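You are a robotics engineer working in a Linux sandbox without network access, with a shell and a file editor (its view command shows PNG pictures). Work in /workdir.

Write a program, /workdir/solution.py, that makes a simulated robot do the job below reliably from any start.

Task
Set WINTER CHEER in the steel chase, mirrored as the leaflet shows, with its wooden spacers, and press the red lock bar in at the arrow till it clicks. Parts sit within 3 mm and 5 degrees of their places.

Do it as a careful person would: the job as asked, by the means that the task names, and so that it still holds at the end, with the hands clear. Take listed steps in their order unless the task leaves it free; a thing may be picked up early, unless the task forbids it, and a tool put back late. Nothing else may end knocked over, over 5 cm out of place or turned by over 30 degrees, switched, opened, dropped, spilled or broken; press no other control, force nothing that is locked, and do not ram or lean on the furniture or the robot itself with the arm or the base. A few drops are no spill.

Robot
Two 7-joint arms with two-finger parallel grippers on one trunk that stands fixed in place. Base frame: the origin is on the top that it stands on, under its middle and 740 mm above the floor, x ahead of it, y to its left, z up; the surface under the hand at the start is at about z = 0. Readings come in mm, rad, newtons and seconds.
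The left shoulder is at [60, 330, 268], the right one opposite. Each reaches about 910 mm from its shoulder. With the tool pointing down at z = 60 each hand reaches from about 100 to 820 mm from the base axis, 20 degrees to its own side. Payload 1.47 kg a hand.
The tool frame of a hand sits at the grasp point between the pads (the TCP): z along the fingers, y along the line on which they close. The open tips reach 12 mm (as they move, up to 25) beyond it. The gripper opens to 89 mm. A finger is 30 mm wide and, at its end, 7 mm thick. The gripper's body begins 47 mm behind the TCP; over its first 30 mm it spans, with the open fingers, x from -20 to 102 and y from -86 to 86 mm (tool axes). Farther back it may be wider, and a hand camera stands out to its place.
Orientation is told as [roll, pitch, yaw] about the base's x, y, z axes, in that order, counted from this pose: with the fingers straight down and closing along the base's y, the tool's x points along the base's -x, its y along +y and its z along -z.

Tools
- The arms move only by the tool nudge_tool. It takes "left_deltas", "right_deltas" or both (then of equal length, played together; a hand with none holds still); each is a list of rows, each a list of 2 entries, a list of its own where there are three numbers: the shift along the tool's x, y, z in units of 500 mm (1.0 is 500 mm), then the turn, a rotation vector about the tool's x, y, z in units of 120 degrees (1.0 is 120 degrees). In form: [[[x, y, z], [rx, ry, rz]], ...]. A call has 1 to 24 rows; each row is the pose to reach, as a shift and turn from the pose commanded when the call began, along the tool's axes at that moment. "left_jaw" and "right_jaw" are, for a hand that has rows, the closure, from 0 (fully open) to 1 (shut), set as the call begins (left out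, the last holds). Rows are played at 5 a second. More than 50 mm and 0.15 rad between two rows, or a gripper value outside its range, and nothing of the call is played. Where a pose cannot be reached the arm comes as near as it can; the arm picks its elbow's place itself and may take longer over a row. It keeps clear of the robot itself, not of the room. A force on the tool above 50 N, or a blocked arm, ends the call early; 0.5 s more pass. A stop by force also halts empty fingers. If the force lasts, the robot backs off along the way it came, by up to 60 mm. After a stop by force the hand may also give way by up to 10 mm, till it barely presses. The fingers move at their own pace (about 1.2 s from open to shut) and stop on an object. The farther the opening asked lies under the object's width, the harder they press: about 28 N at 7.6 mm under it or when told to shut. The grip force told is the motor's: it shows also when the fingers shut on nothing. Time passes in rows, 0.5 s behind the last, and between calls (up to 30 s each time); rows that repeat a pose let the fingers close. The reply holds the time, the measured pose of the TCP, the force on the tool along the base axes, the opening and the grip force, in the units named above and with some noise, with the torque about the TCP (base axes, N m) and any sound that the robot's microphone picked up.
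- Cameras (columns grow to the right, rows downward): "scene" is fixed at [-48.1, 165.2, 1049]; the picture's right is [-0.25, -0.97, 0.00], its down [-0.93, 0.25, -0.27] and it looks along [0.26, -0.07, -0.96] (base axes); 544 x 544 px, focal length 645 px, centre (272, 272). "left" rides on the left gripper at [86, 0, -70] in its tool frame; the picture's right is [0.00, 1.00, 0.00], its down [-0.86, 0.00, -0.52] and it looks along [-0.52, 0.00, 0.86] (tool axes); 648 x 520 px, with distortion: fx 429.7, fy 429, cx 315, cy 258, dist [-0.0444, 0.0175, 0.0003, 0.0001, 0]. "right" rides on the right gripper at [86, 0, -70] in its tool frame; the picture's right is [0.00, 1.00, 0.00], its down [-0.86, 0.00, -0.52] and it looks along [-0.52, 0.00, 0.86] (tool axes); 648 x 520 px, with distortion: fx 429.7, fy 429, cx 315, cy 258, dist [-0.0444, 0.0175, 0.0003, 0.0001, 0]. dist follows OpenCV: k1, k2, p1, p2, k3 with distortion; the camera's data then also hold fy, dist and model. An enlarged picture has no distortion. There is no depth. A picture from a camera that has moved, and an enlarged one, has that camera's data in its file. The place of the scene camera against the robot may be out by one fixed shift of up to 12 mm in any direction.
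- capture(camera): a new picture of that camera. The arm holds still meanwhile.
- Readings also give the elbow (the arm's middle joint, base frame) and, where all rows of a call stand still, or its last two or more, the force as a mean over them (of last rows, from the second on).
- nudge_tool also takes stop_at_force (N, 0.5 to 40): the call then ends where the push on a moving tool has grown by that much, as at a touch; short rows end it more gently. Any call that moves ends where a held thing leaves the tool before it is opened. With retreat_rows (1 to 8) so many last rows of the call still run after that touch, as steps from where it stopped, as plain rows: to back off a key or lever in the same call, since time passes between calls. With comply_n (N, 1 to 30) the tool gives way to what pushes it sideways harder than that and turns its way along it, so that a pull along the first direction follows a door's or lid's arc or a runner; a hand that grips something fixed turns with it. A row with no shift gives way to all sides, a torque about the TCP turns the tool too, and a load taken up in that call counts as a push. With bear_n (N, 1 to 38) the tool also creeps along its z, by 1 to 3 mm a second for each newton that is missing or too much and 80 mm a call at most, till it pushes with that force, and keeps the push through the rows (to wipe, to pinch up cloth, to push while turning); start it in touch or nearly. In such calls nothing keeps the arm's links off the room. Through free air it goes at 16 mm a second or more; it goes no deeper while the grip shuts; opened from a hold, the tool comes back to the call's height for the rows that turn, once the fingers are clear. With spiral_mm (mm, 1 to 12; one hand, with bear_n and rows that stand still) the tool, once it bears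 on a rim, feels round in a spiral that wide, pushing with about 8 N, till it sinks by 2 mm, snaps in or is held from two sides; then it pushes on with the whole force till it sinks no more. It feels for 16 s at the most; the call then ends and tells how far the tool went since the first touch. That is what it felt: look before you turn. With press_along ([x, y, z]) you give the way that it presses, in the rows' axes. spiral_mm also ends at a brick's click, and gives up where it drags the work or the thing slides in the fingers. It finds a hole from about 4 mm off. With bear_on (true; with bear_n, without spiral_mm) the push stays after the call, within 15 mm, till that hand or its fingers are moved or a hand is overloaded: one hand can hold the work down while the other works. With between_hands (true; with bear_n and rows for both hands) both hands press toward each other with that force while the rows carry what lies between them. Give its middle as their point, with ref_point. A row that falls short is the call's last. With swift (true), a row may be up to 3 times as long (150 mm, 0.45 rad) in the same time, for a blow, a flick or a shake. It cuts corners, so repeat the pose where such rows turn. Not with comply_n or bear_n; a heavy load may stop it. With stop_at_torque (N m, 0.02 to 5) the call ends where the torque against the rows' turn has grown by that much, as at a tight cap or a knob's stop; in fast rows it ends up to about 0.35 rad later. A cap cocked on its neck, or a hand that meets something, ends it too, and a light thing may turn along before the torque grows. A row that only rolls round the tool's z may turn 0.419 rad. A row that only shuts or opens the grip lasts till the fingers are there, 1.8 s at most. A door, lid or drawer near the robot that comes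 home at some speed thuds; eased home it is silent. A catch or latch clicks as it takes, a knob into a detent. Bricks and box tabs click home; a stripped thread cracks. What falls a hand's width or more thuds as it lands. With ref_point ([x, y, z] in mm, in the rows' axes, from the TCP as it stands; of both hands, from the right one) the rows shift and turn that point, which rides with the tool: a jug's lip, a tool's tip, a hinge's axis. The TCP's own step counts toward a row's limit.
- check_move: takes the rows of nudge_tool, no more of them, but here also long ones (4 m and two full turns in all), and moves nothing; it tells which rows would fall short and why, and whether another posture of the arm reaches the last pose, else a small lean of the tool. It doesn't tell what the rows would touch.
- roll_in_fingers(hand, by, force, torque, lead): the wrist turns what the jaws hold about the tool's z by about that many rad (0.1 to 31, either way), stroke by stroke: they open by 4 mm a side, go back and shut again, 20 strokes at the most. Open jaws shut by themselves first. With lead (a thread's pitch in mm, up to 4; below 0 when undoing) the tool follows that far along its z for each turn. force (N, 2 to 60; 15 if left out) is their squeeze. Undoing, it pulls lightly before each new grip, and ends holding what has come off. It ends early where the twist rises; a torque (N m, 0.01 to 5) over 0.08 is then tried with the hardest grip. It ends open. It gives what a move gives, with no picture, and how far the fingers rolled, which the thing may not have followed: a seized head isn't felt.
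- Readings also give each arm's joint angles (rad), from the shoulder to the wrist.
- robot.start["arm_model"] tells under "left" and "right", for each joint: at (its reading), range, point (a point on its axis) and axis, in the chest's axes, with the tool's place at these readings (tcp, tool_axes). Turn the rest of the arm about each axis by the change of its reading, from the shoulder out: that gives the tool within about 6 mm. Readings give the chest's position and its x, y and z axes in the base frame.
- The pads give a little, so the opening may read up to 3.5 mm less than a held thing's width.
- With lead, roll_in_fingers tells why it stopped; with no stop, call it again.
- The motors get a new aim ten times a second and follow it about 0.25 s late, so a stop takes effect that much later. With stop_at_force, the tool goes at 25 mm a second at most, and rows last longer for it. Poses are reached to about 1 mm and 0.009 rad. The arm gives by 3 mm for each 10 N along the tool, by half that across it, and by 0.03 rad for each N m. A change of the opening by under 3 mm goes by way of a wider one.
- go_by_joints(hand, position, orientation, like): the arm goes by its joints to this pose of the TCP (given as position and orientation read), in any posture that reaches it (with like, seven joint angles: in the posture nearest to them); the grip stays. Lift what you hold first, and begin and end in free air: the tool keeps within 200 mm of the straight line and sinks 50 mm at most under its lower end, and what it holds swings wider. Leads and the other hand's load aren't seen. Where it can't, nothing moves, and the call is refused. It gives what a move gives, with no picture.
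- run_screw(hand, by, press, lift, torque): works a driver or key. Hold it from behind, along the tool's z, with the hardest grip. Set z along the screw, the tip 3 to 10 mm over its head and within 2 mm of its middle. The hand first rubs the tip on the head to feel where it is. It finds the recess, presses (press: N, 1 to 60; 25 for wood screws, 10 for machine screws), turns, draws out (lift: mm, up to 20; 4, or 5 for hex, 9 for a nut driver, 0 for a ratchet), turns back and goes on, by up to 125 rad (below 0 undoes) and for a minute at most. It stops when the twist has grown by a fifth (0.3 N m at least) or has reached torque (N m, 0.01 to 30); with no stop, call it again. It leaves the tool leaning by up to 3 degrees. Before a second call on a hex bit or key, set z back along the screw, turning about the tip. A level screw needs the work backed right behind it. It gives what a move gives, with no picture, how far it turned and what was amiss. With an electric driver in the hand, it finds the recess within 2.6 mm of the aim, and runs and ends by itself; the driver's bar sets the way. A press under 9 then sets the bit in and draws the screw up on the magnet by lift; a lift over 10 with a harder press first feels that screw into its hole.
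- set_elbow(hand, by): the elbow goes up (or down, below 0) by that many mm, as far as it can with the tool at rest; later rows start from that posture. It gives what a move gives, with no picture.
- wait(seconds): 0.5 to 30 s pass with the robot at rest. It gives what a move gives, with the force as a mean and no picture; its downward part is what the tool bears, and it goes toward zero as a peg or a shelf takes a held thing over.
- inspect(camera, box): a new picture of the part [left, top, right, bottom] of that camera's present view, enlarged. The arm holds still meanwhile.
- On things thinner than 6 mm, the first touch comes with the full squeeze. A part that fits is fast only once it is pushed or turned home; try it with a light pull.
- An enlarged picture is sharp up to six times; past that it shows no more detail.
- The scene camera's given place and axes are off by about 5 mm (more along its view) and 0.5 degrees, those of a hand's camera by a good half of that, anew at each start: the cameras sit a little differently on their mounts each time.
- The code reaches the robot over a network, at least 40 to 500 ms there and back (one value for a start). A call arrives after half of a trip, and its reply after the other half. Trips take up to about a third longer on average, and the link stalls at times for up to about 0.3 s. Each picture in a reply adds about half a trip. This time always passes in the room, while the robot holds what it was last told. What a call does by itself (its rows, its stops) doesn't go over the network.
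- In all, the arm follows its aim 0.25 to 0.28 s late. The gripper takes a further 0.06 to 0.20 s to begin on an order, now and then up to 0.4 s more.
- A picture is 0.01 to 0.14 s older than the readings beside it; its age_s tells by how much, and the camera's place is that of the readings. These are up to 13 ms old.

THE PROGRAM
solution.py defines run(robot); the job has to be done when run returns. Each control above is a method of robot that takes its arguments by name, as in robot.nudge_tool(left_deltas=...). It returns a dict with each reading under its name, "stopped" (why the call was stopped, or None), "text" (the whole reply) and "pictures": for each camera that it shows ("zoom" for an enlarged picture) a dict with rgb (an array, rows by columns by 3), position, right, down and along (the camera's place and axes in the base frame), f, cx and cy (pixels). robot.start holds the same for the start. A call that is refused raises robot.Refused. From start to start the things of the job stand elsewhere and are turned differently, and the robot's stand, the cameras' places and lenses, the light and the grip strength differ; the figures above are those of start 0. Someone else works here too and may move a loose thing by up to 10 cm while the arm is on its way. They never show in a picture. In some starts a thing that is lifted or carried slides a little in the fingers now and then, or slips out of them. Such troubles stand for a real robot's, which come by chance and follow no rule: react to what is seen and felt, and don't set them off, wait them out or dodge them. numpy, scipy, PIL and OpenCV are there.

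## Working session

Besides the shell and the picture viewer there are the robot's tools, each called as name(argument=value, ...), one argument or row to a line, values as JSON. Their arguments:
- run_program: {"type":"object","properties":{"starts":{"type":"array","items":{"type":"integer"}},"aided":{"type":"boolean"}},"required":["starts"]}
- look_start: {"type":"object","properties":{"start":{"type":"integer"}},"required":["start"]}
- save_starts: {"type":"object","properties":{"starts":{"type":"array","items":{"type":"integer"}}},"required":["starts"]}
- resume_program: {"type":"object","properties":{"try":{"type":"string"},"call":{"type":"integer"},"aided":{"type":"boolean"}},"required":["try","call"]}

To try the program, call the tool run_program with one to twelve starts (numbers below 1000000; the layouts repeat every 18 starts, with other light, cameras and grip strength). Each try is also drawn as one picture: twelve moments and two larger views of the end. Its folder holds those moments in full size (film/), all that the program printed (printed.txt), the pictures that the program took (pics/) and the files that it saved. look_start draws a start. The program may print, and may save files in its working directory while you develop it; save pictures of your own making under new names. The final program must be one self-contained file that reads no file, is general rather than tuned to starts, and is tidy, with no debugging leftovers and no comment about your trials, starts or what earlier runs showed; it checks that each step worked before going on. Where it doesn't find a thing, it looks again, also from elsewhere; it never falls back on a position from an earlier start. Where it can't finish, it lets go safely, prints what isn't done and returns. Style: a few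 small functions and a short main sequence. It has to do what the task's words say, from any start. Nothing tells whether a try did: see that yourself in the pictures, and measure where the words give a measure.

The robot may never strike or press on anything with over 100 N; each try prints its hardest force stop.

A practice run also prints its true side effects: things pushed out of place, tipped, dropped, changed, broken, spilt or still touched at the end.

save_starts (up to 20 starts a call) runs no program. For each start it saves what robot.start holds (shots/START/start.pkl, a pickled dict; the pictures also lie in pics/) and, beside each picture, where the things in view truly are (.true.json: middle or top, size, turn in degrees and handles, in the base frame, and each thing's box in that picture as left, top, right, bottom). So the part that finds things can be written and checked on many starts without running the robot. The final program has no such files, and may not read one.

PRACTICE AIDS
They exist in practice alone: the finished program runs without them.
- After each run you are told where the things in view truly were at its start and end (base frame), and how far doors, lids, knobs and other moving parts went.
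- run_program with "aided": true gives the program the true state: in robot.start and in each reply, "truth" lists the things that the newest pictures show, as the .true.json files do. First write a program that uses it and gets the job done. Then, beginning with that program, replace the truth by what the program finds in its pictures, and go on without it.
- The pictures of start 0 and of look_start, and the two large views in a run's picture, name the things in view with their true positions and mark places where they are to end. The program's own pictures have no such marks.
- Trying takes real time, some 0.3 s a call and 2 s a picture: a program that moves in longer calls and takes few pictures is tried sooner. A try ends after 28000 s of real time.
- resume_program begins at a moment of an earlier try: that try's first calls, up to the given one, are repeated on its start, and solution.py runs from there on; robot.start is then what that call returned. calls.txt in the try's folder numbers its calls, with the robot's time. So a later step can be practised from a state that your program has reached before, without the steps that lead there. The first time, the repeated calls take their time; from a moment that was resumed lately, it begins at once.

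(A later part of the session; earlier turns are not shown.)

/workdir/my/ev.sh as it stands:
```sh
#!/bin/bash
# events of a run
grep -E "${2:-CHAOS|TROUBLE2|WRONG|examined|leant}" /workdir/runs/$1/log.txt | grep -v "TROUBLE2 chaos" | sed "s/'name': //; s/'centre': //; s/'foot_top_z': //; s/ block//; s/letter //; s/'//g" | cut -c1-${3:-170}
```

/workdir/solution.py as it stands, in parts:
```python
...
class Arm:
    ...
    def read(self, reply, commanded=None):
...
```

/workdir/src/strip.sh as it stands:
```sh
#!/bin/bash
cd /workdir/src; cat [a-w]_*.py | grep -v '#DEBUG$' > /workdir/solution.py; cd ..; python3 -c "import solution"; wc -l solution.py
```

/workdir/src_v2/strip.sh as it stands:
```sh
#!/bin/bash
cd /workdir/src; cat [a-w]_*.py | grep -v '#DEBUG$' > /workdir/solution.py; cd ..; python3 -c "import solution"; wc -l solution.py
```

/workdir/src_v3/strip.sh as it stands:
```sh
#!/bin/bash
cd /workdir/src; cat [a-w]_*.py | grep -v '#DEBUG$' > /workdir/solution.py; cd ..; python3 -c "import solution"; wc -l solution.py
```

run_program(
  starts=[195,196,197,198,199,200,207,208,211,212],
)

```text
start 195: the program ran to its end; ended at 1118 s after 633 calls; force stops 0; side effects: none; picture: runs/044_start195/film.png
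truly, at the start (base frame, mm): steel chase middle [210.0, -71.0, 7.0], turned 147.0 degrees; letter w block middle [485.0, -265.0, 12.0], turned 145.0 degrees; letter i block middle [517.0, 267.0, 10.0], turned -46.0 degrees; letter n block middle [411.0, 120.0, 12.0], turned 104.0 degrees; letter t block middle [487.0, 142.0, 12.0], turned 11.0 degrees; letter e block middle [396.0, 192.0, 12.0], turned -64.0 degrees; letter r block middle [247.0, -292.0, 12.0], turned 112.0 degrees; spacing block middle [466.0, 318.0, 9.0], turned -82.0 degrees; letter c block middle [232.0, 92.0, 12.0], turned 176.0 degrees; letter h block middle [482.0, -18.0, 12.0], turned -59.0 degrees; letter e block middle [358.0, 124.0, 12.0], turned -7.0 degrees; letter e block middle [211.0, -223.0, 11.0], turned 143.0 degrees; letter r block middle [201.0, 293.0, 11.0], turned 117.0 degrees; spacing block middle [339.0, -292.0, 9.0], turned -16.0 degrees; spacing bar middle [387.0, -56.0, 8.0], turned -114.0 degrees; lock bar middle [389.0, 276.0, 10.0], turned -90.0 degrees
truly, at the end (base frame, mm): steel chase middle [210.0, -71.0, 7.0], turned 147.0 degrees; letter w block middle [138.0, -61.0, 18.0], turned 147.0 degrees; letter i block middle [161.0, -76.0, 18.0], turned -33.0 degrees; letter n block middle [179.0, -86.0, 19.0], turned 147.0 degrees; letter t block middle [200.0, -100.0, 19.0], turned 147.0 degrees; letter e block middle [220.0, -113.0, 19.0], turned 147.0 degrees; letter r block middle [241.0, -127.0, 19.0], turned 147.0 degrees; spacing block middle [161.0, -2.0, 15.0], turned -33.0 degrees; letter c block middle [178.0, -14.0, 18.0], turned 147.0 degrees; letter h block middle [200.0, -28.0, 18.0], turned 147.0 degrees; letter e block middle [240.0, -54.0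, 19.0], turned 147.0 degrees; letter e block middle [221.0, -41.0, 19.0], turned 147.0 degrees; letter r block middle [261.0, -68.0, 19.0], turned 147.0 degrees; spacing block middle [279.0, -79.0, 17.0], turned -33.0 degrees; spacing bar middle [204.0, -66.0, 15.0], turned -33.0 degrees; lock bar middle [282.0, -118.0, 18.0], turned 147.0 degrees

start 196: the program ran to its end; ended at 1204 s after 739 calls; force stops 0; side effects: none; picture: runs/044_start196/film.png
truly, at the start (base frame, mm): steel chase middle [278.0, -55.0, 7.0], turned 1.0 degrees; letter w block middle [423.0, -256.0, 12.0], turned -149.0 degrees; letter i block middle [202.0, 163.0, 11.0], turned 101.0 degrees; letter n block middle [261.0, -161.0, 12.0], turned -107.0 degrees; letter e block middle [370.0, 311.0, 12.0], turned -100.0 degrees; letter r block middle [513.0, -357.0, 10.0], turned 44.0 degrees; spacing block middle [536.0, 193.0, 7.0], turned -5.0 degrees; letter c block middle [220.0, -358.0, 11.0], turned 132.0 degrees; letter h block middle [420.0, 194.0, 12.0], turned -95.0 degrees; letter e block middle [367.0, 141.0, 12.0], turned 48.0 degrees; letter e block middle [429.0, -385.0, 10.0], turned -4.0 degrees; letter r block middle [265.0, 58.0, 12.0], turned 164.0 degrees; spacing bar middle [419.0, -3.0, 8.0], turned -91.0 degrees; lock bar middle [369.0, 262.0, 10.0], turned -89.0 degrees; letter u block middle [272.0, 269.0, 12.0], turned -93.0 degrees; shadow box lid middle [332.0, 407.0, 17.0], turned 0.0 degrees
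truly, at the end (base frame, mm): steel chase middle [278.0, -55.0, 7.0], turned 1.0 degrees; letter w block middle [343.0, -24.0, 20.0], turned 1.0 degrees; letter i block middle [316.0, -24.0, 19.0], turned -179.0 degrees; letter n block middle [296.0, -24.0, 19.0], turned 1.0 degrees; letter t block middle [270.0, -25.0, 19.0], turned 1.0 degrees; letter e block middle [263.0, -86.0, 19.0], turned 1.0 degrees; letter r block middle [238.0, -87.0, 18.0], turned 1.0 degrees; spacing block middle [217.0, -86.0, 15.0], turned 1.0 degrees; letter c block middle [337.0, -84.0, 19.0], turned 1.0 degrees; letter h block middle [310.0, -86.0, 19.0], turned 1.0 degrees; letter e block middle [286.0, -86.0, 19.0], turned 1.0 degrees; letter e block middle [247.0, -25.0, 18.0], turned 1.0 degrees; letter r block middle [222.0, -25.0, 18.0], turned 1.0 degrees; spacing block middle [357.0, -84.0, 17.0], turned 1.0 degrees; spacing bar middle [287.0, -55.0, 15.0], turned -179.0 degrees; lock bar middle [193.0, -56.0, 16.0], turned 1.0 degrees

start 197: the program ran to its end; ended at 1362 s after 726 calls; force stops 0; side effects: none; picture: runs/044_start197/film.png
truly, at the start (base frame, mm): steel chase middle [250.0, -5.0, 8.0], turned -79.0 degrees; letter w block middle [87.0, -204.0, 10.0], turned 10.0 degrees; letter i block middle [422.0, 81.0, 12.0], turned 57.0 degrees; letter n block middle [290.0, -300.0, 11.0], turned 66.0 degrees; letter t block middle [429.0, -240.0, 12.0], turned -176.0 degrees; letter e block middle [340.0, 250.0, 12.0], turned 96.0 degrees; letter r block middle [372.0, -173.0, 12.0], turned 62.0 degrees; spacing block middle [405.0, 272.0, 9.0], turned -123.0 degrees; letter c block middle [148.0, 175.0, 10.0], turned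 19.0 degrees; letter h block middle [273.0, 153.0, 12.0], turned 139.0 degrees; letter e block middle [115.0, 244.0, 10.0], turned -50.0 degrees; letter e block middle [88.0, -133.0, 10.0], turned -179.0 degrees; letter r block middle [62.0, 119.0, 10.0], turned -120.0 degrees; spacing block middle [304.0, -150.0, 9.0], turned 64.0 degrees; spacing bar middle [369.0, 59.0, 8.0], turned 87.0 degrees; lock bar middle [402.0, 348.0, 10.0], turned -101.0 degrees
truly, at the end (base frame, mm): steel chase middle [250.0, -5.0, 8.0], turned -79.0 degrees; letter w block middle [292.0, -64.0, 20.0], turned -79.0 degrees; letter i block middle [287.0, -37.0, 20.0], turned 101.0 degrees; letter n block middle [283.0, -17.0, 20.0], turned -79.0 degrees; letter t block middle [279.0, 8.0, 20.0], turned -79.0 degrees; letter e block middle [274.0, 31.0, 20.0], turned -79.0 degrees; letter r block middle [213.0, 30.0, 20.0], turned -79.0 degrees; spacing block middle [235.0, -88.0, 17.0], turned 100.0 degrees; letter c block middle [231.0, -68.0, 20.0], turned -79.0 degrees; letter h block middle [226.0, -42.0, 20.0], turned -80.0 degrees; letter e block middle [217.0, 5.0, 20.0], turned -79.0 degrees; letter e block middle [221.0, -18.0, 20.0], turned -80.0 degrees; letter r block middle [270.0, 55.0, 20.0], turned -79.0 degrees; spacing block middle [209.0, 50.0, 17.0], turned -79.0 degrees; spacing bar middle [252.0, -13.0, 16.0], turned -79.0 degrees; lock bar middle [234.0, 79.0, 18.0], turned -79.0 degrees

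start 198: the program ran to its end; ended at 1024 s after 686 calls; force stops 0; side effects: none; picture: runs/044_start198/film.png
truly, at the start (base frame, mm): steel chase middle [321.0, 0.0, 8.0], turned -89.0 degrees; letter w block middle [443.0, -65.0, 12.0], turned 94.0 degrees; letter i block middle [86.0, 188.0, 10.0], turned 178.0 degrees; letter n block middle [79.0, -114.0, 10.0], turned -92.0 degrees; letter t block middle [193.0, -28.0, 10.0], turned 134.0 degrees; letter e block middle [105.0, 48.0, 10.0], turned 87.0 degrees; letter r block middle [363.0, -199.0, 12.0], turned 58.0 degrees; spacing block middle [202.0, 149.0, 8.0], turned 85.0 degrees; letter c block middle [428.0, -214.0, 12.0], turned -97.0 degrees; letter h block middle [193.0, 210.0, 10.0], turned 82.0 degrees; letter e block middle [449.0, 380.0, 12.0], turned 70.0 degrees; letter e block middle [312.0, -317.0, 10.0], turned 76.0 degrees; letter r block middle [469.0, 237.0, 12.0], turned -2.0 degrees; spacing block middle [183.0, -142.0, 7.0], turned 77.0 degrees; spacing bar middle [329.0, 143.0, 8.0], turned -179.0 degrees; lock bar middle [378.0, 269.0, 10.0], turned -21.0 degrees
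truly, at the end (base frame, mm): steel chase middle [321.0, 0.0, 8.0], turned -89.0 degrees; letter w block middle [352.0, -65.0, 20.0], turned -89.0 degrees; letter i block middle [352.0, -38.0, 20.0], turned -89.0 degrees; letter n block middle [352.0, -17.0, 20.0], turned -89.0 degrees; letter t block middle [351.0, 8.0, 20.0], turned -89.0 degrees; letter e block middle [290.0, 16.0, 20.0], turned -90.0 degrees; letter r block middle [351.0, 56.0, 20.0], turned -89.0 degrees; spacing block middle [292.0, -78.0, 17.0], turned -89.0 degrees; letter c block middle [291.0, -58.0, 20.0], turned -89.0 degrees; letter h block middle [291.0, -32.0, 20.0], turned -89.0 degrees; letter e block middle [291.0, -7.0, 20.0], turned -89.0 degrees; letter e block middle [351.0, 31.0, 20.0], turned -89.0 degrees; letter r block middle [290.0, 41.0, 20.0], turned -89.0 degrees; spacing block middle [290.0, 62.0, 17.0], turned -89.0 degrees; spacing bar middle [321.0, -8.0, 16.0], turned 91.0 degrees; lock bar middle [320.0, 86.0, 18.0], turned -89.0 degrees

start 199: the program ran to its end; ended at 1394 s after 857 calls; force stops 0; side effects: none; picture: runs/044_start199/film.png
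truly, at the start (base frame, mm): steel chase middle [274.0, -6.0, 8.0], turned -91.0 degrees; letter w block middle [387.0, -276.0, 12.0], turned -81.0 degrees; letter i block middle [174.0, 151.0, 12.0], turned 142.0 degrees; letter n block middle [159.0, -29.0, 11.0], turned 85.0 degrees; letter t block middle [149.0, -113.0, 11.0], turned -130.0 degrees; letter e block middle [502.0, 243.0, 10.0], turned 37.0 degrees; letter r block middle [278.0, -197.0, 12.0], turned 170.0 degrees; spacing block middle [145.0, 41.0, 7.0], turned -135.0 degrees; letter c block middle [77.0, -91.0, 10.0], turned -83.0 degrees; letter h block middle [437.0, 64.0, 12.0], turned -47.0 degrees; letter e block middle [399.0, 288.0, 12.0], turned 67.0 degrees; letter e block middle [157.0, -286.0, 11.0], turned 61.0 degrees; letter r block middle [91.0, -18.0, 10.0], turned 64.0 degrees; spacing bar middle [403.0, -55.0, 8.0], turned -70.0 degrees; lock bar middle [338.0, 187.0, 10.0], turned 129.0 degrees; leaflet middle [579.0, -16.0, 131.0], turned -89.0 degrees
truly, at the end (base frame, mm): steel chase middle [274.0, -6.0, 8.0], turned -91.0 degrees; letter w block middle [304.0, -72.0, 20.0], turned -91.0 degrees; letter i block middle [304.0, -45.0, 20.0], turned -91.0 degrees; letter n block middle [305.0, -24.0, 20.0], turned -91.0 degrees; letter t block middle [305.0, 1.0, 20.0], turned -91.0 degrees; letter e block middle [244.0, -12.0, 20.0], turned -91.0 degrees; letter r block middle [246.0, 35.0, 20.0], turned -91.0 degrees; spacing block middle [242.0, -83.0, 17.0], turned 89.0 degrees; letter c block middle [244.0, -63.0, 20.0], turned -91.0 degrees; letter h block middle [244.0, -37.0, 20.0], turned -91.0 degrees; letter e block middle [306.0, 24.0, 20.0], turned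 -91.0 degrees; letter e block middle [245.0, 11.0, 20.0], turned -91.0 degrees; letter r block middle [306.0, 49.0, 20.0], turned -91.0 degrees; spacing block middle [246.0, 56.0, 17.0], turned -91.0 degrees; spacing bar middle [275.0, -14.0, 16.0], turned 89.0 degrees; lock bar middle [276.0, 80.0, 18.0], turned -92.0 degrees

start 200: the program ran to its end; ended at 1017 s after 639 calls; force stops 0; side effects: none; picture: runs/044_start200/film.png
truly, at the start (base frame, mm): steel chase middle [315.0, 32.0, 8.0], turned -91.0 degrees; letter w block middle [355.0, -153.0, 12.0], turned -80.0 degrees; letter i block middle [520.0, 378.0, 10.0], turned -133.0 degrees; letter n block middle [114.0, -51.0, 10.0], turned 19.0 degrees; letter t block middle [184.0, 119.0, 10.0], turned -174.0 degrees; letter e block middle [193.0, 227.0, 10.0], turned 166.0 degrees; letter r block middle [277.0, -337.0, 10.0], turned -180.0 degrees; spacing block middle [415.0, 225.0, 9.0], turned -36.0 degrees; letter c block middle [200.0, -166.0, 11.0], turned 92.0 degrees; letter h block middle [465.0, -59.0, 12.0], turned -87.0 degrees; letter e block middle [465.0, 295.0, 12.0], turned -131.0 degrees; letter e block middle [467.0, 97.0, 12.0], turned 131.0 degrees; letter r block middle [350.0, 178.0, 12.0], turned 33.0 degrees; spacing block middle [251.0, -284.0, 9.0], turned -80.0 degrees; spacing bar middle [414.0, 46.0, 8.0], turned -91.0 degrees; lock bar middle [374.0, 327.0, 10.0], turned 131.0 degrees
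truly, at the end (base frame, mm): steel chase middle [315.0, 32.0, 8.0], turned -91.0 degrees; letter w block middle [344.0, -34.0, 20.0], turned -91.0 degrees; letter i block middle [345.0, -7.0, 20.0], turned -91.0 degrees; letter n block middle [345.0, 13.0, 20.0], turned -91.0 degrees; letter t block middle [346.0, 38.0, 20.0], turned -91.0 degrees; letter e block middle [346.0, 62.0, 20.0], turned -91.0 degrees; letter r block middle [286.0, 73.0, 20.0], turned -91.0 degrees; spacing block middle [283.0, -46.0, 17.0], turned 89.0 degrees; letter c block middle [284.0, -26.0, 20.0], turned -91.0 degrees; letter h block middle [284.0, 1.0, 20.0], turned -91.0 degrees; letter e block middle [284.0, 25.0, 20.0], turned -91.0 degrees; letter e block middle [285.0, 48.0, 20.0], turned -91.0 degrees; letter r block middle [347.0, 86.0, 20.0], turned -91.0 degrees; spacing block middle [286.0, 94.0, 17.0], turned 89.0 degrees; spacing bar middle [315.0, 24.0, 16.0], turned 89.0 degrees; lock bar middle [317.0, 117.0, 18.0], turned -91.0 degrees

start 207: the program ran to its end; ended at 1054 s after 691 calls; force stops 0; side effects: none; picture: runs/044_start207/film.png
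truly, at the start (base frame, mm): steel chase middle [321.0, -23.0, 8.0], turned -91.0 degrees; letter w block middle [429.0, -249.0, 12.0], turned 80.0 degrees; letter i block middle [488.0, 30.0, 12.0], turned 56.0 degrees; letter n block middle [194.0, -341.0, 10.0], turned -174.0 degrees; letter t block middle [169.0, -139.0, 10.0], turned 76.0 degrees; letter e block middle [323.0, 157.0, 12.0], turned -88.0 degrees; letter r block middle [264.0, -370.0, 10.0], turned 99.0 degrees; spacing block middle [179.0, 165.0, 7.0], turned 105.0 degrees; letter c block middle [527.0, -288.0, 10.0], turned 45.0 degrees; letter h block middle [434.0, 129.0, 12.0], turned -68.0 degrees; letter e block middle [533.0, 256.0, 10.0], turned -37.0 degrees; letter e block middle [310.0, -288.0, 12.0], turned -97.0 degrees; letter r block middle [405.0, 218.0, 12.0], turned -99.0 degrees; spacing block middle [251.0, -172.0, 9.0], turned 94.0 degrees; spacing bar middle [426.0, 4.0, 8.0], turned -94.0 degrees; lock bar middle [392.0, 304.0, 10.0], turned -100.0 degrees
truly, at the end (base frame, mm): steel chase middle [321.0, -23.0, 8.0], turned -91.0 degrees; letter w block middle [351.0, -89.0, 20.0], turned -91.0 degrees; letter i block middle [351.0, -62.0, 20.0], turned -91.0 degrees; letter n block middle [352.0, -42.0, 20.0], turned -91.0 degrees; letter t block middle [352.0, -16.0, 20.0], turned -91.0 degrees; letter e block middle [352.0, 7.0, 20.0], turned -91.0 degrees; letter r block middle [292.0, 19.0, 20.0], turned -91.0 degrees; spacing block middle [292.0, 39.0, 17.0], turned -91.0 degrees; letter c block middle [291.0, -80.0, 20.0], turned -91.0 degrees; letter h block middle [291.0, -54.0, 20.0], turned -91.0 degrees; letter e block middle [292.0, -6.0, 20.0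], turned -91.0 degrees; letter e block middle [292.0, -29.0, 20.0], turned -91.0 degrees; letter r block middle [353.0, 32.0, 20.0], turned -91.0 degrees; spacing block middle [289.0, -101.0, 17.0], turned -91.0 degrees; spacing bar middle [322.0, -31.0, 16.0], turned 89.0 degrees; lock bar middle [323.0, 62.0, 18.0], turned -91.0 degrees

start 208: the program ran to its end; ended at 1302 s after 804 calls; force stops 0; side effects: none; picture: runs/044_start208/film.png
truly, at the start (base frame, mm): steel chase middle [216.0, 30.0, 8.0], turned -91.0 degrees; letter w block middle [51.0, -118.0, 10.0], turned 179.0 degrees; letter i block middle [241.0, 267.0, 12.0], turned 128.0 degrees; letter n block middle [257.0, -136.0, 12.0], turned 122.0 degrees; letter t block middle [382.0, 41.0, 12.0], turned 95.0 degrees; letter e block middle [80.0, 237.0, 10.0], turned -51.0 degrees; letter r block middle [222.0, -318.0, 10.0], turned 49.0 degrees; spacing block middle [353.0, 216.0, 9.0], turned 168.0 degrees; letter c block middle [202.0, 190.0, 12.0], turned 116.0 degrees; letter h block middle [440.0, 287.0, 10.0], turned -60.0 degrees; letter e block middle [14.0, 199.0, 10.0], turned 151.0 degrees; letter e block middle [106.0, -218.0, 11.0], turned -170.0 degrees; letter r block middle [100.0, 30.0, 11.0], turned -29.0 degrees; spacing block middle [333.0, -194.0, 9.0], turned -94.0 degrees; spacing bar middle [324.0, 94.0, 8.0], turned -93.0 degrees; lock bar middle [246.0, 368.0, 10.0], turned -95.0 degrees
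truly, at the end (base frame, mm): steel chase middle [216.0, 30.0, 8.0], turned -91.0 degrees; letter w block middle [246.0, -36.0, 20.0], turned -91.0 degrees; letter i block middle [246.0, -9.0, 20.0], turned -91.0 degrees; letter n block middle [246.0, 11.0, 20.0], turned -91.0 degrees; letter t block middle [246.0, 36.0, 20.0], turned -91.0 degrees; letter e block middle [185.0, 23.0, 20.0], turned -91.0 degrees; letter r block middle [247.0, 85.0, 20.0], turned -91.0 degrees; spacing block middle [186.0, 91.0, 17.0], turned -91.0 degrees; letter c block middle [185.0, -28.0, 20.0], turned -91.0 degrees; letter h block middle [185.0, -2.0, 20.0], turned -91.0 degrees; letter e block middle [185.0, 46.0, 20.0], turned -91.0 degrees; letter e block middle [247.0, 60.0, 20.0], turned -91.0 degrees; letter r block middle [186.0, 70.0, 20.0], turned -91.0 degrees; spacing block middle [184.0, -48.0, 17.0], turned 89.0 degrees; spacing bar middle [216.0, 21.0, 16.0], turned 89.0 degrees; lock bar middle [217.0, 115.0, 18.0], turned -91.0 degrees

start 211: the program ran to its end; ended at 1396 s after 785 calls; force stops 0; side effects: none; picture: runs/044_start211/film.png
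truly, at the start (base frame, mm): steel chase middle [221.0, -82.0, 7.0], turned -8.0 degrees; letter w block middle [390.0, -253.0, 12.0], turned 164.0 degrees; letter i block middle [369.0, -135.0, 12.0], turned 9.0 degrees; letter n block middle [334.0, 78.0, 12.0], turned -176.0 degrees; letter t block middle [486.0, -38.0, 12.0], turned 156.0 degrees; letter e block middle [380.0, 15.0, 12.0], turned -4.0 degrees; letter r block middle [390.0, -439.0, 10.0], turned 166.0 degrees; spacing block middle [214.0, 204.0, 9.0], turned 72.0 degrees; letter c block middle [313.0, -369.0, 10.0], turned -91.0 degrees; letter h block middle [352.0, 223.0, 12.0], turned 58.0 degrees; letter e block middle [452.0, 207.0, 12.0], turned 117.0 degrees; letter e block middle [294.0, -317.0, 12.0], turned -80.0 degrees; letter r block middle [472.0, 125.0, 12.0], turned -154.0 degrees; spacing block middle [227.0, -292.0, 9.0], turned -71.0 degrees; spacing bar middle [429.0, -10.0, 8.0], turned -90.0 degrees; lock bar middle [375.0, 288.0, 10.0], turned -84.0 degrees
truly, at the end (base frame, mm): steel chase middle [221.0, -82.0, 7.0], turned -8.0 degrees; letter w block middle [290.0, -61.0, 20.0], turned -7.0 degrees; letter i block middle [263.0, -57.0, 19.0], turned 172.0 degrees; letter n block middle [243.0, -54.0, 19.0], turned -8.0 degrees; letter t block middle [218.0, -51.0, 19.0], turned -8.0 degrees; letter e block middle [195.0, -48.0, 18.0], turned -8.0 degrees; letter r block middle [176.0, -107.0, 18.0], turned -8.0 degrees; spacing block middle [295.0, -123.0, 17.0], turned -8.0 degrees; letter c block middle [274.0, -120.0, 19.0], turned -8.0 degrees; letter h block middle [248.0, -117.0, 19.0], turned -8.0 degrees; letter e block middle [224.0, -113.0, 19.0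], turned -8.0 degrees; letter e block middle [201.0, -111.0, 19.0], turned -7.0 degrees; letter r block middle [170.0, -45.0, 18.0], turned -8.0 degrees; spacing block middle [156.0, -105.0, 15.0], turned 172.0 degrees; spacing bar middle [229.0, -83.0, 15.0], turned 172.0 degrees; lock bar middle [136.0, -71.0, 16.0], turned -8.0 degrees

start 212: the program ran to its end; ended at 1078 s after 669 calls; force stops 0; side effects: none; picture: runs/044_start212/film.png
truly, at the start (base frame, mm): steel chase middle [223.0, -163.0, 7.0], turned -1.0 degrees; letter i block middle [297.0, -43.0, 12.0], turned 36.0 degrees; letter n block middle [224.0, -25.0, 12.0], turned -153.0 degrees; letter t block middle [372.0, -433.0, 12.0], turned 138.0 degrees; letter e block middle [429.0, 50.0, 12.0], turned -49.0 degrees; letter r block middle [231.0, -454.0, 12.0], turned 49.0 degrees; spacing block middle [365.0, -257.0, 9.0], turned -60.0 degrees; letter c block middle [454.0, -438.0, 11.0], turned 102.0 degrees; letter e block middle [183.0, 56.0, 12.0], turned 79.0 degrees; letter e block middle [427.0, -266.0, 12.0], turned -41.0 degrees; letter r block middle [111.0, 29.0, 10.0], turned 12.0 degrees; spacing block middle [42.0, -462.0, 7.0], turned 65.0 degrees; spacing bar middle [377.0, -95.0, 8.0], turned 102.0 degrees; lock bar middle [382.0, 124.0, 10.0], turned -88.0 degrees; leaflet middle [576.0, -157.0, 131.0], turned -88.0 degrees; letter f block middle [378.0, -317.0, 12.0], turned -89.0 degrees
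truly, at the end (base frame, mm): steel chase middle [223.0, -163.0, 7.0], turned -1.0 degrees; letter w block middle [289.0, -134.0, 20.0], turned -1.0 degrees; letter i block middle [262.0, -133.0, 19.0], turned 179.0 degrees; letter n block middle [241.0, -133.0, 19.0], turned -1.0 degrees; letter t block middle [216.0, -132.0, 19.0], turned -1.0 degrees; letter e block middle [207.0, -193.0, 19.0], turned -1.0 degrees; letter r block middle [168.0, -131.0, 18.0], turned -1.0 degrees; spacing block middle [301.0, -195.0, 17.0], turned 179.0 degrees; letter c block middle [280.0, -194.0, 19.0], turned -1.0 degrees; letter h block middle [254.0, -194.0, 19.0], turned -1.0 degrees; letter e block middle [229.0, -193.0, 19.0], turned -1.0 degrees; letter e block middle [193.0, -132.0, 18.0], turned -1.0 degrees; letter r block middle [182.0, -193.0, 18.0], turned -1.0 degrees; spacing block middle [161.0, -192.0, 15.0], turned -2.0 degrees; spacing bar middle [231.0, -163.0, 15.0], turned -1.0 degrees; lock bar middle [137.0, -161.0, 16.0], turned -1.0 degrees
```

```bash
cd /workdir; cat runs/044*/printed.txt; for r in runs/044*; do echo "== $r $(grep -h ' pressed ' $r/log.txt | awk '$4=="False"{print $5}' | sort -n | awk '{a[NR]=$1} END{print NR, a[1],a[NR]}') click: $(grep -h ' pressed ' $r/log.txt | awk '$4=="True"{print $3,$5}') at: $(grep -c ' at (' $r/log.txt)"; my/ev.sh ${r#runs/} "TROUBLE2|WRONG|SLIDE|PROUD" 130; done
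```

```text
== runs/044_start195 26 -0.58 0.68 click: 5 -0.32 at: 15
== runs/044_start196 26 -0.82 0.39 click: 5 -0.32 at: 18
529 TROUBLE2 there is no room for the fingers
546 TROUBLE2 there is no room for the fingers
854 TROUBLE2 the E is not where it was seen
1018 TROUBLE2 the spacer is not seen in the fingers
== runs/044_start197 26 -1.53 0.52 click: 5 -1.01 at: 14
403 TROUBLE2 the spacing bar is not seen in the fingers
733 TROUBLE2 stopped (left hand): the held thing left the tool; the commanded pose is now the measured one
== runs/044_start198 26 -0.64 0.46 click: 5 -0.02 at: 15
593 TROUBLE2 the R is not where it was seen
767 TROUBLE2 go_by_joints was refused for the left arm: it found no way there; nothing moved
== runs/044_start199 26 -0.72 0.58 click: 5 -0.37 at: 17
410 TROUBLE2 go_by_joints was refused for the right arm: it found no way there; nothing moved
440 TROUBLE2 go_by_joints was refused for the right arm: it found no way there; nothing moved
664 TROUBLE2 the U was taken for something else
952 TROUBLE2 go_by_joints was refused for the left arm: it found no way there; nothing moved
== runs/044_start200 26 -1.62 0.05 click: 5 -0.06 at: 16
== runs/044_start207 26 -0.07 0.83 click: 5 0.37 at: 17
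732 TROUBLE2 the U was taken for something else
== runs/044_start208 26 -0.52 0.39 click: 5 -0.18 at: 18
677 TROUBLE2 the hand does not get to the part
798 TROUBLE2 the left arm has no free way
847 TROUBLE2 go_by_joints was refused for the right arm: it found no way there; nothing moved
1144 TROUBLE2 there is no room for the fingers
== runs/044_start211 26 -1.19 0.09 click: 5 -1.06 at: 16
530 TROUBLE2 stopped (right hand): the held thing left the tool; the commanded pose is now the measured one
1006 TROUBLE2 stopped (left hand): the held thing left the tool; the commanded pose is now the measured one
1041 TROUBLE2 there is no room for the fingers
1099 TROUBLE2 the lock bar is not seen in the fingers
== runs/044_start212 26 -1.19 0.32 click: 5 -0.96 at: 17
```

```bash
cd /workdir; src/strip.sh; awk 'length>120' solution.py; grep -n -E "DEBUG|pickle| log\(|open\(|truth" solution.py; python3 - <<'E'
import ast,re,collections
s=open('/workdir/solution.py').read(); t=ast.parse(s)
names=[n.name for n in ast.walk(t) if isinstance(n,(ast.FunctionDef,ast.ClassDef))]
for n in t.body:
    if isinstance(n,ast.Assign): names+=[x.id for tg in n.targets for x in ast.walk(tg) if isinstance(x,ast.Name)]
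    if isinstance(n,(ast.Import,ast.ImportFrom)): names+=[a.asname or a.name for a in n.names]
print('unused',[n for n in names if len(re.findall(r'\b'+n+r'\b',s))<2])
for f in ast.walk(t):
    if isinstance(f,ast.FunctionDef):
        st={x.id for x in ast.walk(f) if isinstance(x,ast.Name) and isinstance(x.ctx,ast.Store)}|{a.arg for a in f.args.args}; ld={x.id for x in ast.walk(f) if isinstance(x,ast.Name) and isinstance(x.ctx,ast.Load)}
        if st-ld-{'_','self'}: print(f.name,st-ld)
print(max((f.end_lineno-f.lineno+1,f.name) for f in ast.walk(t) if isinstance(f,ast.FunctionDef)))
E
md5sum solution.py
```

```text
1862 solution.py
unused ['run']
(29, 'advance')
2e17a69afe0e45072e48515b076513f5  solution.py
```

run_program(
  starts=[213,214,215,216,217,218,219,220,221],
)

```text
start 213: the program ran to its end; ended at 997 s after 657 calls; force stops 0; side effects: none; picture: runs/045_start213/film.png
truly, at the start (base frame, mm): steel chase middle [210.0, -71.0, 7.0], turned 147.0 degrees; letter w block middle [485.0, -265.0, 12.0], turned 145.0 degrees; letter i block middle [517.0, 267.0, 10.0], turned -46.0 degrees; letter n block middle [411.0, 120.0, 12.0], turned 104.0 degrees; letter t block middle [487.0, 142.0, 12.0], turned 11.0 degrees; letter e block middle [396.0, 192.0, 12.0], turned -64.0 degrees; letter r block middle [247.0, -292.0, 12.0], turned 112.0 degrees; spacing block middle [466.0, 318.0, 9.0], turned -82.0 degrees; letter c block middle [232.0, 92.0, 12.0], turned 176.0 degrees; letter h block middle [482.0, -18.0, 12.0], turned -59.0 degrees; letter e block middle [358.0, 124.0, 12.0], turned -7.0 degrees; letter e block middle [211.0, -223.0, 11.0], turned 143.0 degrees; letter r block middle [201.0, 293.0,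 11.0], turned 117.0 degrees; spacing block middle [339.0, -292.0, 9.0], turned -16.0 degrees; spacing bar middle [387.0, -56.0, 8.0], turned -114.0 degrees; lock bar middle [389.0, 276.0, 10.0], turned -90.0 degrees
truly, at the end (base frame, mm): steel chase middle [210.0, -71.0, 7.0], turned 147.0 degrees; letter w block middle [139.0, -61.0, 18.0], turned 147.0 degrees; letter i block middle [161.0, -76.0, 18.0], turned 147.0 degrees; letter n block middle [178.0, -87.0, 19.0], turned 147.0 degrees; letter t block middle [199.0, -101.0, 19.0], turned 147.0 degrees; letter e block middle [219.0, -113.0, 19.0], turned 147.0 degrees; letter r block middle [240.0, -127.0, 19.0], turned 147.0 degrees; spacing block middle [278.0, -80.0, 17.0], turned -33.0 degrees; letter c block middle [178.0, -14.0, 18.0], turned 147.0 degrees; letter h block middle [200.0, -28.0, 18.0], turned 147.0 degrees; letter e block middle [221.0, -41.0, 19.0], turned 147.0 degrees; letter e block middle [240.0, -55.0, 19.0], turned 147.0 degrees; letter r block middle [261.0, -68.0, 19.0], turned 147.0 degrees; spacing block middle [161.0, -2.0, 15.0], turned -33.0 degrees; spacing bar middle [203.0, -67.0, 15.0], turned -33.0 degrees; lock bar middle [282.0, -118.0, 18.0], turned 147.0 degrees

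start 214: the program ran to its end; ended at 1053 s after 654 calls; force stops 0; side effects: none; picture: runs/045_start214/film.png
truly, at the start (base frame, mm): steel chase middle [278.0, -55.0, 7.0], turned 1.0 degrees; letter w block middle [423.0, -256.0, 12.0], turned -149.0 degrees; letter i block middle [202.0, 163.0, 11.0], turned 101.0 degrees; letter n block middle [261.0, -161.0, 12.0], turned -107.0 degrees; letter t block middle [177.0, -256.0, 10.0], turned 155.0 degrees; letter e block middle [370.0, 311.0, 12.0], turned -100.0 degrees; letter r block middle [513.0, -357.0, 10.0], turned 44.0 degrees; spacing block middle [536.0, 193.0, 7.0], turned -5.0 degrees; letter c block middle [220.0, -358.0, 11.0], turned 132.0 degrees; letter h block middle [420.0, 194.0, 12.0], turned -95.0 degrees; letter e block middle [367.0, 141.0, 12.0], turned 48.0 degrees; letter e block middle [429.0, -385.0, 10.0], turned -4.0 degrees; letter r block middle [265.0, 58.0, 12.0], turned 164.0 degrees; spacing block middle [175.0, -191.0, 7.0], turned 67.0 degrees; spacing bar middle [419.0, -3.0, 8.0], turned -91.0 degrees; lock bar middle [369.0, 263.0, 10.0], turned -88.0 degrees
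truly, at the end (base frame, mm): steel chase middle [278.0, -55.0, 7.0], turned 1.0 degrees; letter w block middle [343.0, -24.0, 20.0], turned 1.0 degrees; letter i block middle [316.0, -24.0, 19.0], turned 1.0 degrees; letter n block middle [296.0, -24.0, 19.0], turned 1.0 degrees; letter t block middle [271.0, -25.0, 19.0], turned 1.0 degrees; letter e block middle [263.0, -86.0, 19.0], turned 1.0 degrees; letter r block middle [239.0, -86.0, 18.0], turned 1.0 degrees; spacing block middle [218.0, -86.0, 15.0], turned 1.0 degrees; letter c block middle [337.0, -85.0, 19.0], turned 1.0 degrees; letter h block middle [311.0, -85.0, 19.0], turned 1.0 degrees; letter e block middle [286.0, -86.0, 19.0], turned 1.0 degrees; letter e block middle [247.0, -25.0, 18.0], turned 1.0 degrees; letter r block middle [223.0, -25.0, 18.0], turned 1.0 degrees; spacing block middle [357.0, -85.0, 17.0], turned 1.0 degrees; spacing bar middle [287.0, -55.0, 15.0], turned -179.0 degrees; lock bar middle [193.0, -56.0, 16.0], turned 1.0 degrees

start 215: the program ran to its end; ended at 1125 s after 701 calls; force stops 0; side effects: none; picture: runs/045_start215/film.png
truly, at the start (base frame, mm): steel chase middle [250.0, -5.0, 8.0], turned -79.0 degrees; letter w block middle [87.0, -203.0, 10.0], turned 10.0 degrees; letter i block middle [422.0, 81.0, 12.0], turned 57.0 degrees; letter n block middle [290.0, -299.0, 11.0], turned 66.0 degrees; letter t block middle [429.0, -240.0, 12.0], turned -176.0 degrees; letter e block middle [340.0, 250.0, 12.0], turned 96.0 degrees; letter r block middle [372.0, -173.0, 12.0], turned 62.0 degrees; spacing block middle [405.0, 273.0, 9.0], turned -123.0 degrees; letter c block middle [148.0, 175.0, 10.0], turned 19.0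 degrees; letter h block middle [273.0, 153.0, 12.0], turned 139.0 degrees; letter e block middle [115.0, 244.0, 10.0], turned -50.0 degrees; letter e block middle [88.0, -133.0, 10.0], turned -179.0 degrees; letter r block middle [62.0, 119.0, 10.0], turned -120.0 degrees; spacing block middle [304.0, -150.0, 9.0], turned 64.0 degrees; spacing bar middle [369.0, 59.0, 8.0], turned 87.0 degrees; lock bar middle [401.0, 349.0, 10.0], turned -101.0 degrees
truly, at the end (base frame, mm): steel chase middle [250.0, -5.0, 8.0], turned -79.0 degrees; letter w block middle [292.0, -64.0, 20.0], turned -79.0 degrees; letter i block middle [287.0, -37.0, 20.0], turned 101.0 degrees; letter n block middle [283.0, -17.0, 20.0], turned -79.0 degrees; letter t block middle [279.0, 8.0, 20.0], turned -79.0 degrees; letter e block middle [274.0, 31.0, 20.0], turned -79.0 degrees; letter r block middle [212.0, 29.0, 20.0], turned -79.0 degrees; spacing block middle [234.0, -88.0, 17.0], turned 101.0 degrees; letter c block middle [231.0, -68.0, 20.0], turned -79.0 degrees; letter h block middle [226.0, -42.0, 20.0], turned -80.0 degrees; letter e block middle [218.0, 5.0, 20.0], turned -80.0 degrees; letter e block middle [221.0, -18.0, 20.0], turned -80.0 degrees; letter r block middle [270.0, 55.0, 20.0], turned -79.0 degrees; spacing block middle [209.0, 50.0, 17.0], turned -79.0 degrees; spacing bar middle [252.0, -13.0, 16.0], turned -79.0 degrees; lock bar middle [234.0, 79.0, 18.0], turned -79.0 degrees

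start 216: the program ran to its end; ended at 958 s after 658 calls; force stops 0; side effects: none; picture: runs/045_start216/film.png
truly, at the start (base frame, mm): steel chase middle [321.0, 1.0, 8.0], turned -89.0 degrees; letter w block middle [443.0, -65.0, 12.0], turned 94.0 degrees; letter i block middle [86.0, 188.0, 10.0], turned 178.0 degrees; letter n block middle [79.0, -113.0, 10.0], turned -92.0 degrees; letter t block middle [193.0, -28.0, 10.0], turned 134.0 degrees; letter e block middle [104.0, 48.0, 10.0], turned 87.0 degrees; letter r block middle [364.0, -199.0, 12.0], turned 58.0 degrees; spacing block middle [201.0, 149.0, 8.0], turned 85.0 degrees; letter c block middle [428.0, -214.0, 12.0], turned -97.0 degrees; letter h block middle [193.0, 210.0, 10.0], turned 82.0 degrees; letter e block middle [449.0, 381.0, 12.0], turned 70.0 degrees; letter e block middle [312.0, -317.0, 10.0], turned 76.0 degrees; letter r block middle [469.0, 237.0, 12.0], turned -2.0 degrees; spacing block middle [183.0, -142.0, 7.0], turned 77.0 degrees; spacing bar middle [329.0, 143.0, 8.0], turned -179.0 degrees; lock bar middle [378.0, 269.0, 10.0], turned -21.0 degrees
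truly, at the end (base frame, mm): steel chase middle [321.0, 0.0, 8.0], turned -89.0 degrees; letter w block middle [352.0, -64.0, 20.0], turned -89.0 degrees; letter i block middle [352.0, -37.0, 20.0], turned 91.0 degrees; letter n block middle [352.0, -17.0, 20.0], turned -89.0 degrees; letter t block middle [351.0, 8.0, 20.0], turned -89.0 degrees; letter e block middle [291.0, 16.0, 20.0], turned -89.0 degrees; letter r block middle [351.0, 56.0, 20.0], turned -89.0 degrees; spacing block middle [291.0, -78.0, 17.0], turned -89.0 degrees; letter c block middle [292.0, -58.0, 20.0], turned -89.0 degrees; letter h block middle [291.0, -32.0, 20.0], turned -89.0 degrees; letter e block middle [291.0, -7.0, 20.0], turned -89.0 degrees; letter e block middle [351.0, 32.0, 20.0], turned -89.0 degrees; letter r block middle [290.0, 40.0, 20.0], turned -90.0 degrees; spacing block middle [290.0, 62.0, 17.0], turned -89.0 degrees; spacing bar middle [321.0, -8.0, 16.0], turned 91.0 degrees; lock bar middle [319.0, 86.0, 18.0], turned -89.0 degrees

start 217: the program ran to its end; ended at 820 s after 512 calls; force stops 0; side effects: none; picture: runs/045_start217/film.png
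truly, at the start (base frame, mm): steel chase middle [274.0, -6.0, 8.0], turned -91.0 degrees; letter w block middle [387.0, -276.0, 12.0], turned -81.0 degrees; letter i block middle [174.0, 151.0, 12.0], turned 142.0 degrees; letter n block middle [159.0, -29.0, 11.0], turned 85.0 degrees; letter t block middle [149.0, -113.0, 11.0], turned -130.0 degrees; letter e block middle [502.0, 243.0, 10.0], turned 37.0 degrees; letter r block middle [278.0, -198.0, 12.0], turned 170.0 degrees; spacing block middle [145.0, 41.0, 7.0], turned -135.0 degrees; letter c block middle [77.0, -91.0, 10.0], turned -83.0 degrees; letter h block middle [437.0, 63.0, 12.0], turned -47.0 degrees; letter e block middle [399.0, 288.0, 12.0], turned 67.0 degrees; letter e block middle [157.0, -286.0, 11.0], turned 61.0 degrees; letter r block middle [91.0, -18.0, 10.0], turned 64.0 degrees; spacing block middle [176.0, -421.0, 7.0], turned 107.0 degrees; spacing bar middle [403.0, -55.0, 8.0], turned -70.0 degrees; lock bar middle [338.0, 187.0, 10.0], turned 129.0 degrees
truly, at the end (base frame, mm): steel chase middle [274.0, -6.0, 8.0], turned -91.0 degrees; letter w block middle [387.0, -276.0, 12.0], turned -81.0 degrees; letter i block middle [174.0, 151.0, 12.0], turned 142.0 degrees; letter n block middle [159.0, -29.0, 11.0], turned 85.0 degrees; letter t block middle [149.0, -113.0, 11.0], turned -130.0 degrees; letter e block middle [502.0, 243.0, 10.0], turned 37.0 degrees; letter r block middle [278.0, -198.0, 12.0], turned 170.0 degrees; spacing block middle [145.0, 41.0, 7.0], turned -135.0 degrees; letter c block middle [77.0, -91.0, 10.0], turned -83.0 degrees; letter h block middle [437.0, 63.0, 12.0], turned -47.0 degrees; letter e block middle [354.0, 317.0, 12.0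], turned 66.0 degrees; letter e block middle [157.0, -286.0, 11.0], turned 61.0 degrees; letter r block middle [91.0, -18.0, 10.0], turned 64.0 degrees; spacing block middle [176.0, -421.0, 7.0], turned 107.0 degrees; spacing bar middle [396.0, -53.0, 9.0], turned 90.0 degrees; lock bar middle [338.0, 187.0, 10.0], turned 129.0 degrees
Not done: the spacing bar cannot be gripped where it lies. Still to be set and locked: spacing bar, W, I, N, T, E, R, spacer, C, H, E, E, R, spacer, lock bar.

start 218: the program ran to its end; ended at 1142 s after 649 calls; force stops 0; side effects: none; picture: runs/045_start218/film.png
truly, at the start (base frame, mm): steel chase middle [315.0, 32.0, 8.0], turned -91.0 degrees; letter w block middle [355.0, -153.0, 12.0], turned -80.0 degrees; letter i block middle [521.0, 377.0, 10.0], turned -133.0 degrees; letter n block middle [114.0, -51.0, 10.0], turned 19.0 degrees; letter t block middle [184.0, 119.0, 10.0], turned -174.0 degrees; letter e block middle [193.0, 227.0, 10.0], turned 166.0 degrees; letter r block middle [277.0, -337.0, 10.0], turned -180.0 degrees; spacing block middle [415.0, 225.0, 9.0], turned -36.0 degrees; letter c block middle [200.0, -167.0, 11.0], turned 92.0 degrees; letter h block middle [465.0, -59.0, 12.0], turned -87.0 degrees; letter e block middle [465.0, 294.0, 12.0], turned -131.0 degrees; letter e block middle [467.0, 97.0, 12.0], turned 131.0 degrees; letter r block middle [350.0, 178.0, 12.0], turned 33.0 degrees; spacing block middle [251.0, -284.0, 9.0], turned -80.0 degrees; spacing bar middle [414.0, 45.0, 8.0], turned -91.0 degrees; lock bar middle [374.0, 326.0, 10.0], turned 131.0 degrees
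truly, at the end (base frame, mm): steel chase middle [315.0, 32.0, 8.0], turned -91.0 degrees; letter w block middle [344.0, -34.0, 20.0], turned -91.0 degrees; letter i block middle [345.0, -7.0, 20.0], turned -91.0 degrees; letter n block middle [345.0, 13.0, 20.0], turned -91.0 degrees; letter t block middle [346.0, 38.0, 20.0], turned -91.0 degrees; letter e block middle [346.0, 61.0, 20.0], turned -91.0 degrees; letter r block middle [285.0, 73.0, 20.0], turned -90.0 degrees; spacing block middle [283.0, -46.0, 17.0], turned 89.0 degrees; letter c block middle [283.0, -26.0, 20.0], turned -91.0 degrees; letter h block middle [285.0, 1.0, 20.0], turned -91.0 degrees; letter e block middle [285.0, 25.0, 20.0], turned -91.0 degrees; letter e block middle [285.0, 48.0, 20.0], turned -91.0 degrees; letter r block middle [347.0, 86.0, 20.0], turned -91.0 degrees; spacing block middle [286.0, 94.0, 17.0], turned 89.0 degrees; spacing bar middle [315.0, 23.0, 16.0], turned 89.0 degrees; lock bar middle [317.0, 117.0, 18.0], turned -91.0 degrees

start 219: the program ran to its end; ended at 1155 s after 626 calls; force stops 0; side effects: none; picture: runs/045_start219/film.png
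truly, at the start (base frame, mm): steel chase middle [262.0, 40.0, 8.0], turned -90.0 degrees; letter w block middle [525.0, -276.0, 10.0], turned 71.0 degrees; letter i block middle [201.0, -108.0, 12.0], turned 107.0 degrees; letter n block middle [324.0, -310.0, 11.0], turned -16.0 degrees; letter t block middle [109.0, -36.0, 10.0], turned -172.0 degrees; letter e block middle [340.0, 206.0, 12.0], turned -171.0 degrees; letter r block middle [182.0, -235.0, 12.0], turned -85.0 degrees; spacing block middle [198.0, 197.0, 9.0], turned 60.0 degrees; letter c block middle [278.0, -240.0, 12.0], turned 4.0 degrees; letter h block middle [417.0, 124.0, 12.0], turned 29.0 degrees; letter e block middle [481.0, 309.0, 10.0], turned -109.0 degrees; letter e block middle [385.0, -258.0, 12.0], turned 155.0 degrees; letter r block middle [66.0, 119.0, 10.0], turned -76.0 degrees; spacing block middle [414.0, 51.0, 9.0], turned 144.0 degrees; spacing bar middle [365.0, 44.0, 8.0], turned -88.0 degrees; lock bar middle [347.0, 353.0, 10.0], turned 97.0 degrees
truly, at the end (base frame, mm): steel chase middle [262.0, 40.0, 8.0], turned -90.0 degrees; letter w block middle [293.0, -25.0, 20.0], turned -90.0 degrees; letter i block middle [293.0, 2.0, 20.0], turned -90.0 degrees; letter n block middle [293.0, 22.0, 20.0], turned -90.0 degrees; letter t block middle [293.0, 48.0, 20.0], turned -90.0 degrees; letter e block middle [232.0, 33.0, 20.0], turned -90.0 degrees; letter r block middle [293.0, 96.0, 20.0], turned -90.0 degrees; spacing block middle [232.0, 102.0, 17.0], turned -90.0 degrees; letter c block middle [232.0, -18.0, 20.0], turned -90.0 degrees; letter h block middle [232.0, 8.0, 20.0], turned -90.0 degrees; letter e block middle [293.0, 71.0, 20.0], turned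 -90.0 degrees; letter e block middle [232.0, 57.0, 20.0], turned -90.0 degrees; letter r block middle [232.0, 81.0, 20.0], turned -90.0 degrees; spacing block middle [231.0, -38.0, 17.0], turned -90.0 degrees; spacing bar middle [263.0, 32.0, 16.0], turned 90.0 degrees; lock bar middle [262.0, 126.0, 18.0], turned -90.0 degrees

start 220: the program ran to its end; ended at 1364 s after 791 calls; force stops 0; side effects: none; picture: runs/045_start220/film.png
truly, at the start (base frame, mm): steel chase middle [312.0, -10.0, 8.0], turned -90.0 degrees; letter w block middle [175.0, -66.0, 10.0], turned 74.0 degrees; letter i block middle [442.0, -106.0, 12.0], turned 16.0 degrees; letter n block middle [82.0, -61.0, 10.0], turned -152.0 degrees; letter t block middle [125.0, -153.0, 10.0], turned 80.0 degrees; letter e block middle [152.0, 8.0, 10.0], turned 149.0 degrees; letter r block middle [318.0, -307.0, 12.0], turned 111.0 degrees; spacing block middle [478.0, 183.0, 9.0], turned -21.0 degrees; letter c block middle [341.0, -407.0, 10.0], turned 83.0 degrees; letter h block middle [213.0, 129.0, 11.0], turned 85.0 degrees; letter e block middle [132.0, 62.0, 10.0], turned 90.0 degrees; letter e block middle [359.0, -158.0, 12.0], turned 79.0 degrees; letter r block middle [491.0, -13.0, 12.0], turned 4.0 degrees; spacing block middle [560.0, -346.0, 7.0], turned -85.0 degrees; spacing bar middle [427.0, 104.0, 8.0], turned -92.0 degrees; lock bar middle [378.0, 248.0, 10.0], turned -54.0 degrees
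truly, at the end (base frame, mm): steel chase middle [312.0, -10.0, 8.0], turned -90.0 degrees; letter w block middle [343.0, -76.0, 20.0], turned -90.0 degrees; letter i block middle [343.0, -48.0, 20.0], turned -90.0 degrees; letter n block middle [343.0, -28.0, 20.0], turned -90.0 degrees; letter t block middle [343.0, -3.0, 20.0], turned -90.0 degrees; letter e block middle [282.0, -17.0, 20.0], turned -90.0 degrees; letter r block middle [343.0, 46.0, 20.0], turned -90.0 degrees; spacing block middle [282.0, 51.0, 17.0], turned 90.0 degrees; letter c block middle [282.0, -68.0, 20.0], turned -90.0 degrees; letter h block middle [281.0, -42.0, 20.0], turned -90.0 degrees; letter e block middle [282.0, 6.0, 20.0], turned -90.0 degrees; letter e block middle [343.0, 21.0, 20.0], turned -90.0 degrees; letter r block middle [281.0, 30.0, 20.0], turned -90.0 degrees; spacing block middle [282.0, -88.0, 17.0], turned 90.0 degrees; spacing bar middle [313.0, -18.0, 16.0], turned 90.0 degrees; lock bar middle [312.0, 75.0, 18.0], turned -90.0 degrees

start 221: the program ran to its end; ended at 1222 s after 712 calls; force stops 0; side effects: none; picture: runs/045_start221/film.png
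truly, at the start (base frame, mm): steel chase middle [259.0, -42.0, 8.0], turned -96.0 degrees; letter w block middle [441.0, -377.0, 12.0], turned 2.0 degrees; letter i block middle [386.0, 202.0, 12.0], turned 77.0 degrees; letter n block middle [432.0, -155.0, 12.0], turned 101.0 degrees; letter t block middle [136.0, -258.0, 10.0], turned 57.0 degrees; letter e block middle [66.0, -73.0, 10.0], turned -82.0 degrees; letter r block middle [277.0, -251.0, 12.0], turned -176.0 degrees; spacing block middle [495.0, 200.0, 7.0], turned 65.0 degrees; letter c block middle [128.0, -66.0, 10.0], turned -174.0 degrees; letter h block middle [433.0, 40.0, 12.0], turned 136.0 degrees; letter e block middle [301.0, 166.0, 12.0], turned 82.0 degrees; letter e block middle [299.0, -191.0, 12.0], turned 71.0 degrees; letter r block middle [136.0, 83.0, 10.0], turned -134.0 degrees; spacing block middle [366.0, -402.0, 8.0], turned -58.0 degrees; spacing bar middle [369.0, -29.0, 8.0], turned -93.0 degrees; lock bar middle [354.0, 252.0, 10.0], turned 89.0 degrees
truly, at the end (base frame, mm): steel chase middle [259.0, -42.0, 8.0], turned -96.0 degrees; letter w block middle [284.0, -110.0, 20.0], turned -96.0 degrees; letter i block middle [286.0, -83.0, 20.0], turned -96.0 degrees; letter n block middle [288.0, -63.0, 20.0], turned -96.0 degrees; letter t block middle [291.0, -38.0, 20.0], turned -96.0 degrees; letter e block middle [231.0, -23.0, 20.0], turned -96.0 degrees; letter r block middle [233.0, 1.0, 20.0], turned -96.0 degrees; spacing block middle [235.0, 23.0, 17.0], turned -95.0 degrees; letter c block middle [224.0, -97.0, 20.0], turned -96.0 degrees; letter h block middle [226.0, -70.0, 20.0], turned -96.0 degrees; letter e block middle [293.0, -14.0, 20.0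], turned -95.0 degrees; letter e block middle [228.0, -46.0, 20.0], turned -96.0 degrees; letter r block middle [295.0, 11.0, 20.0], turned -95.0 degrees; spacing block middle [221.0, -117.0, 17.0], turned 84.0 degrees; spacing bar middle [259.0, -50.0, 16.0], turned 85.0 degrees; lock bar middle [268.0, 43.0, 18.0], turned -96.0 degrees
```

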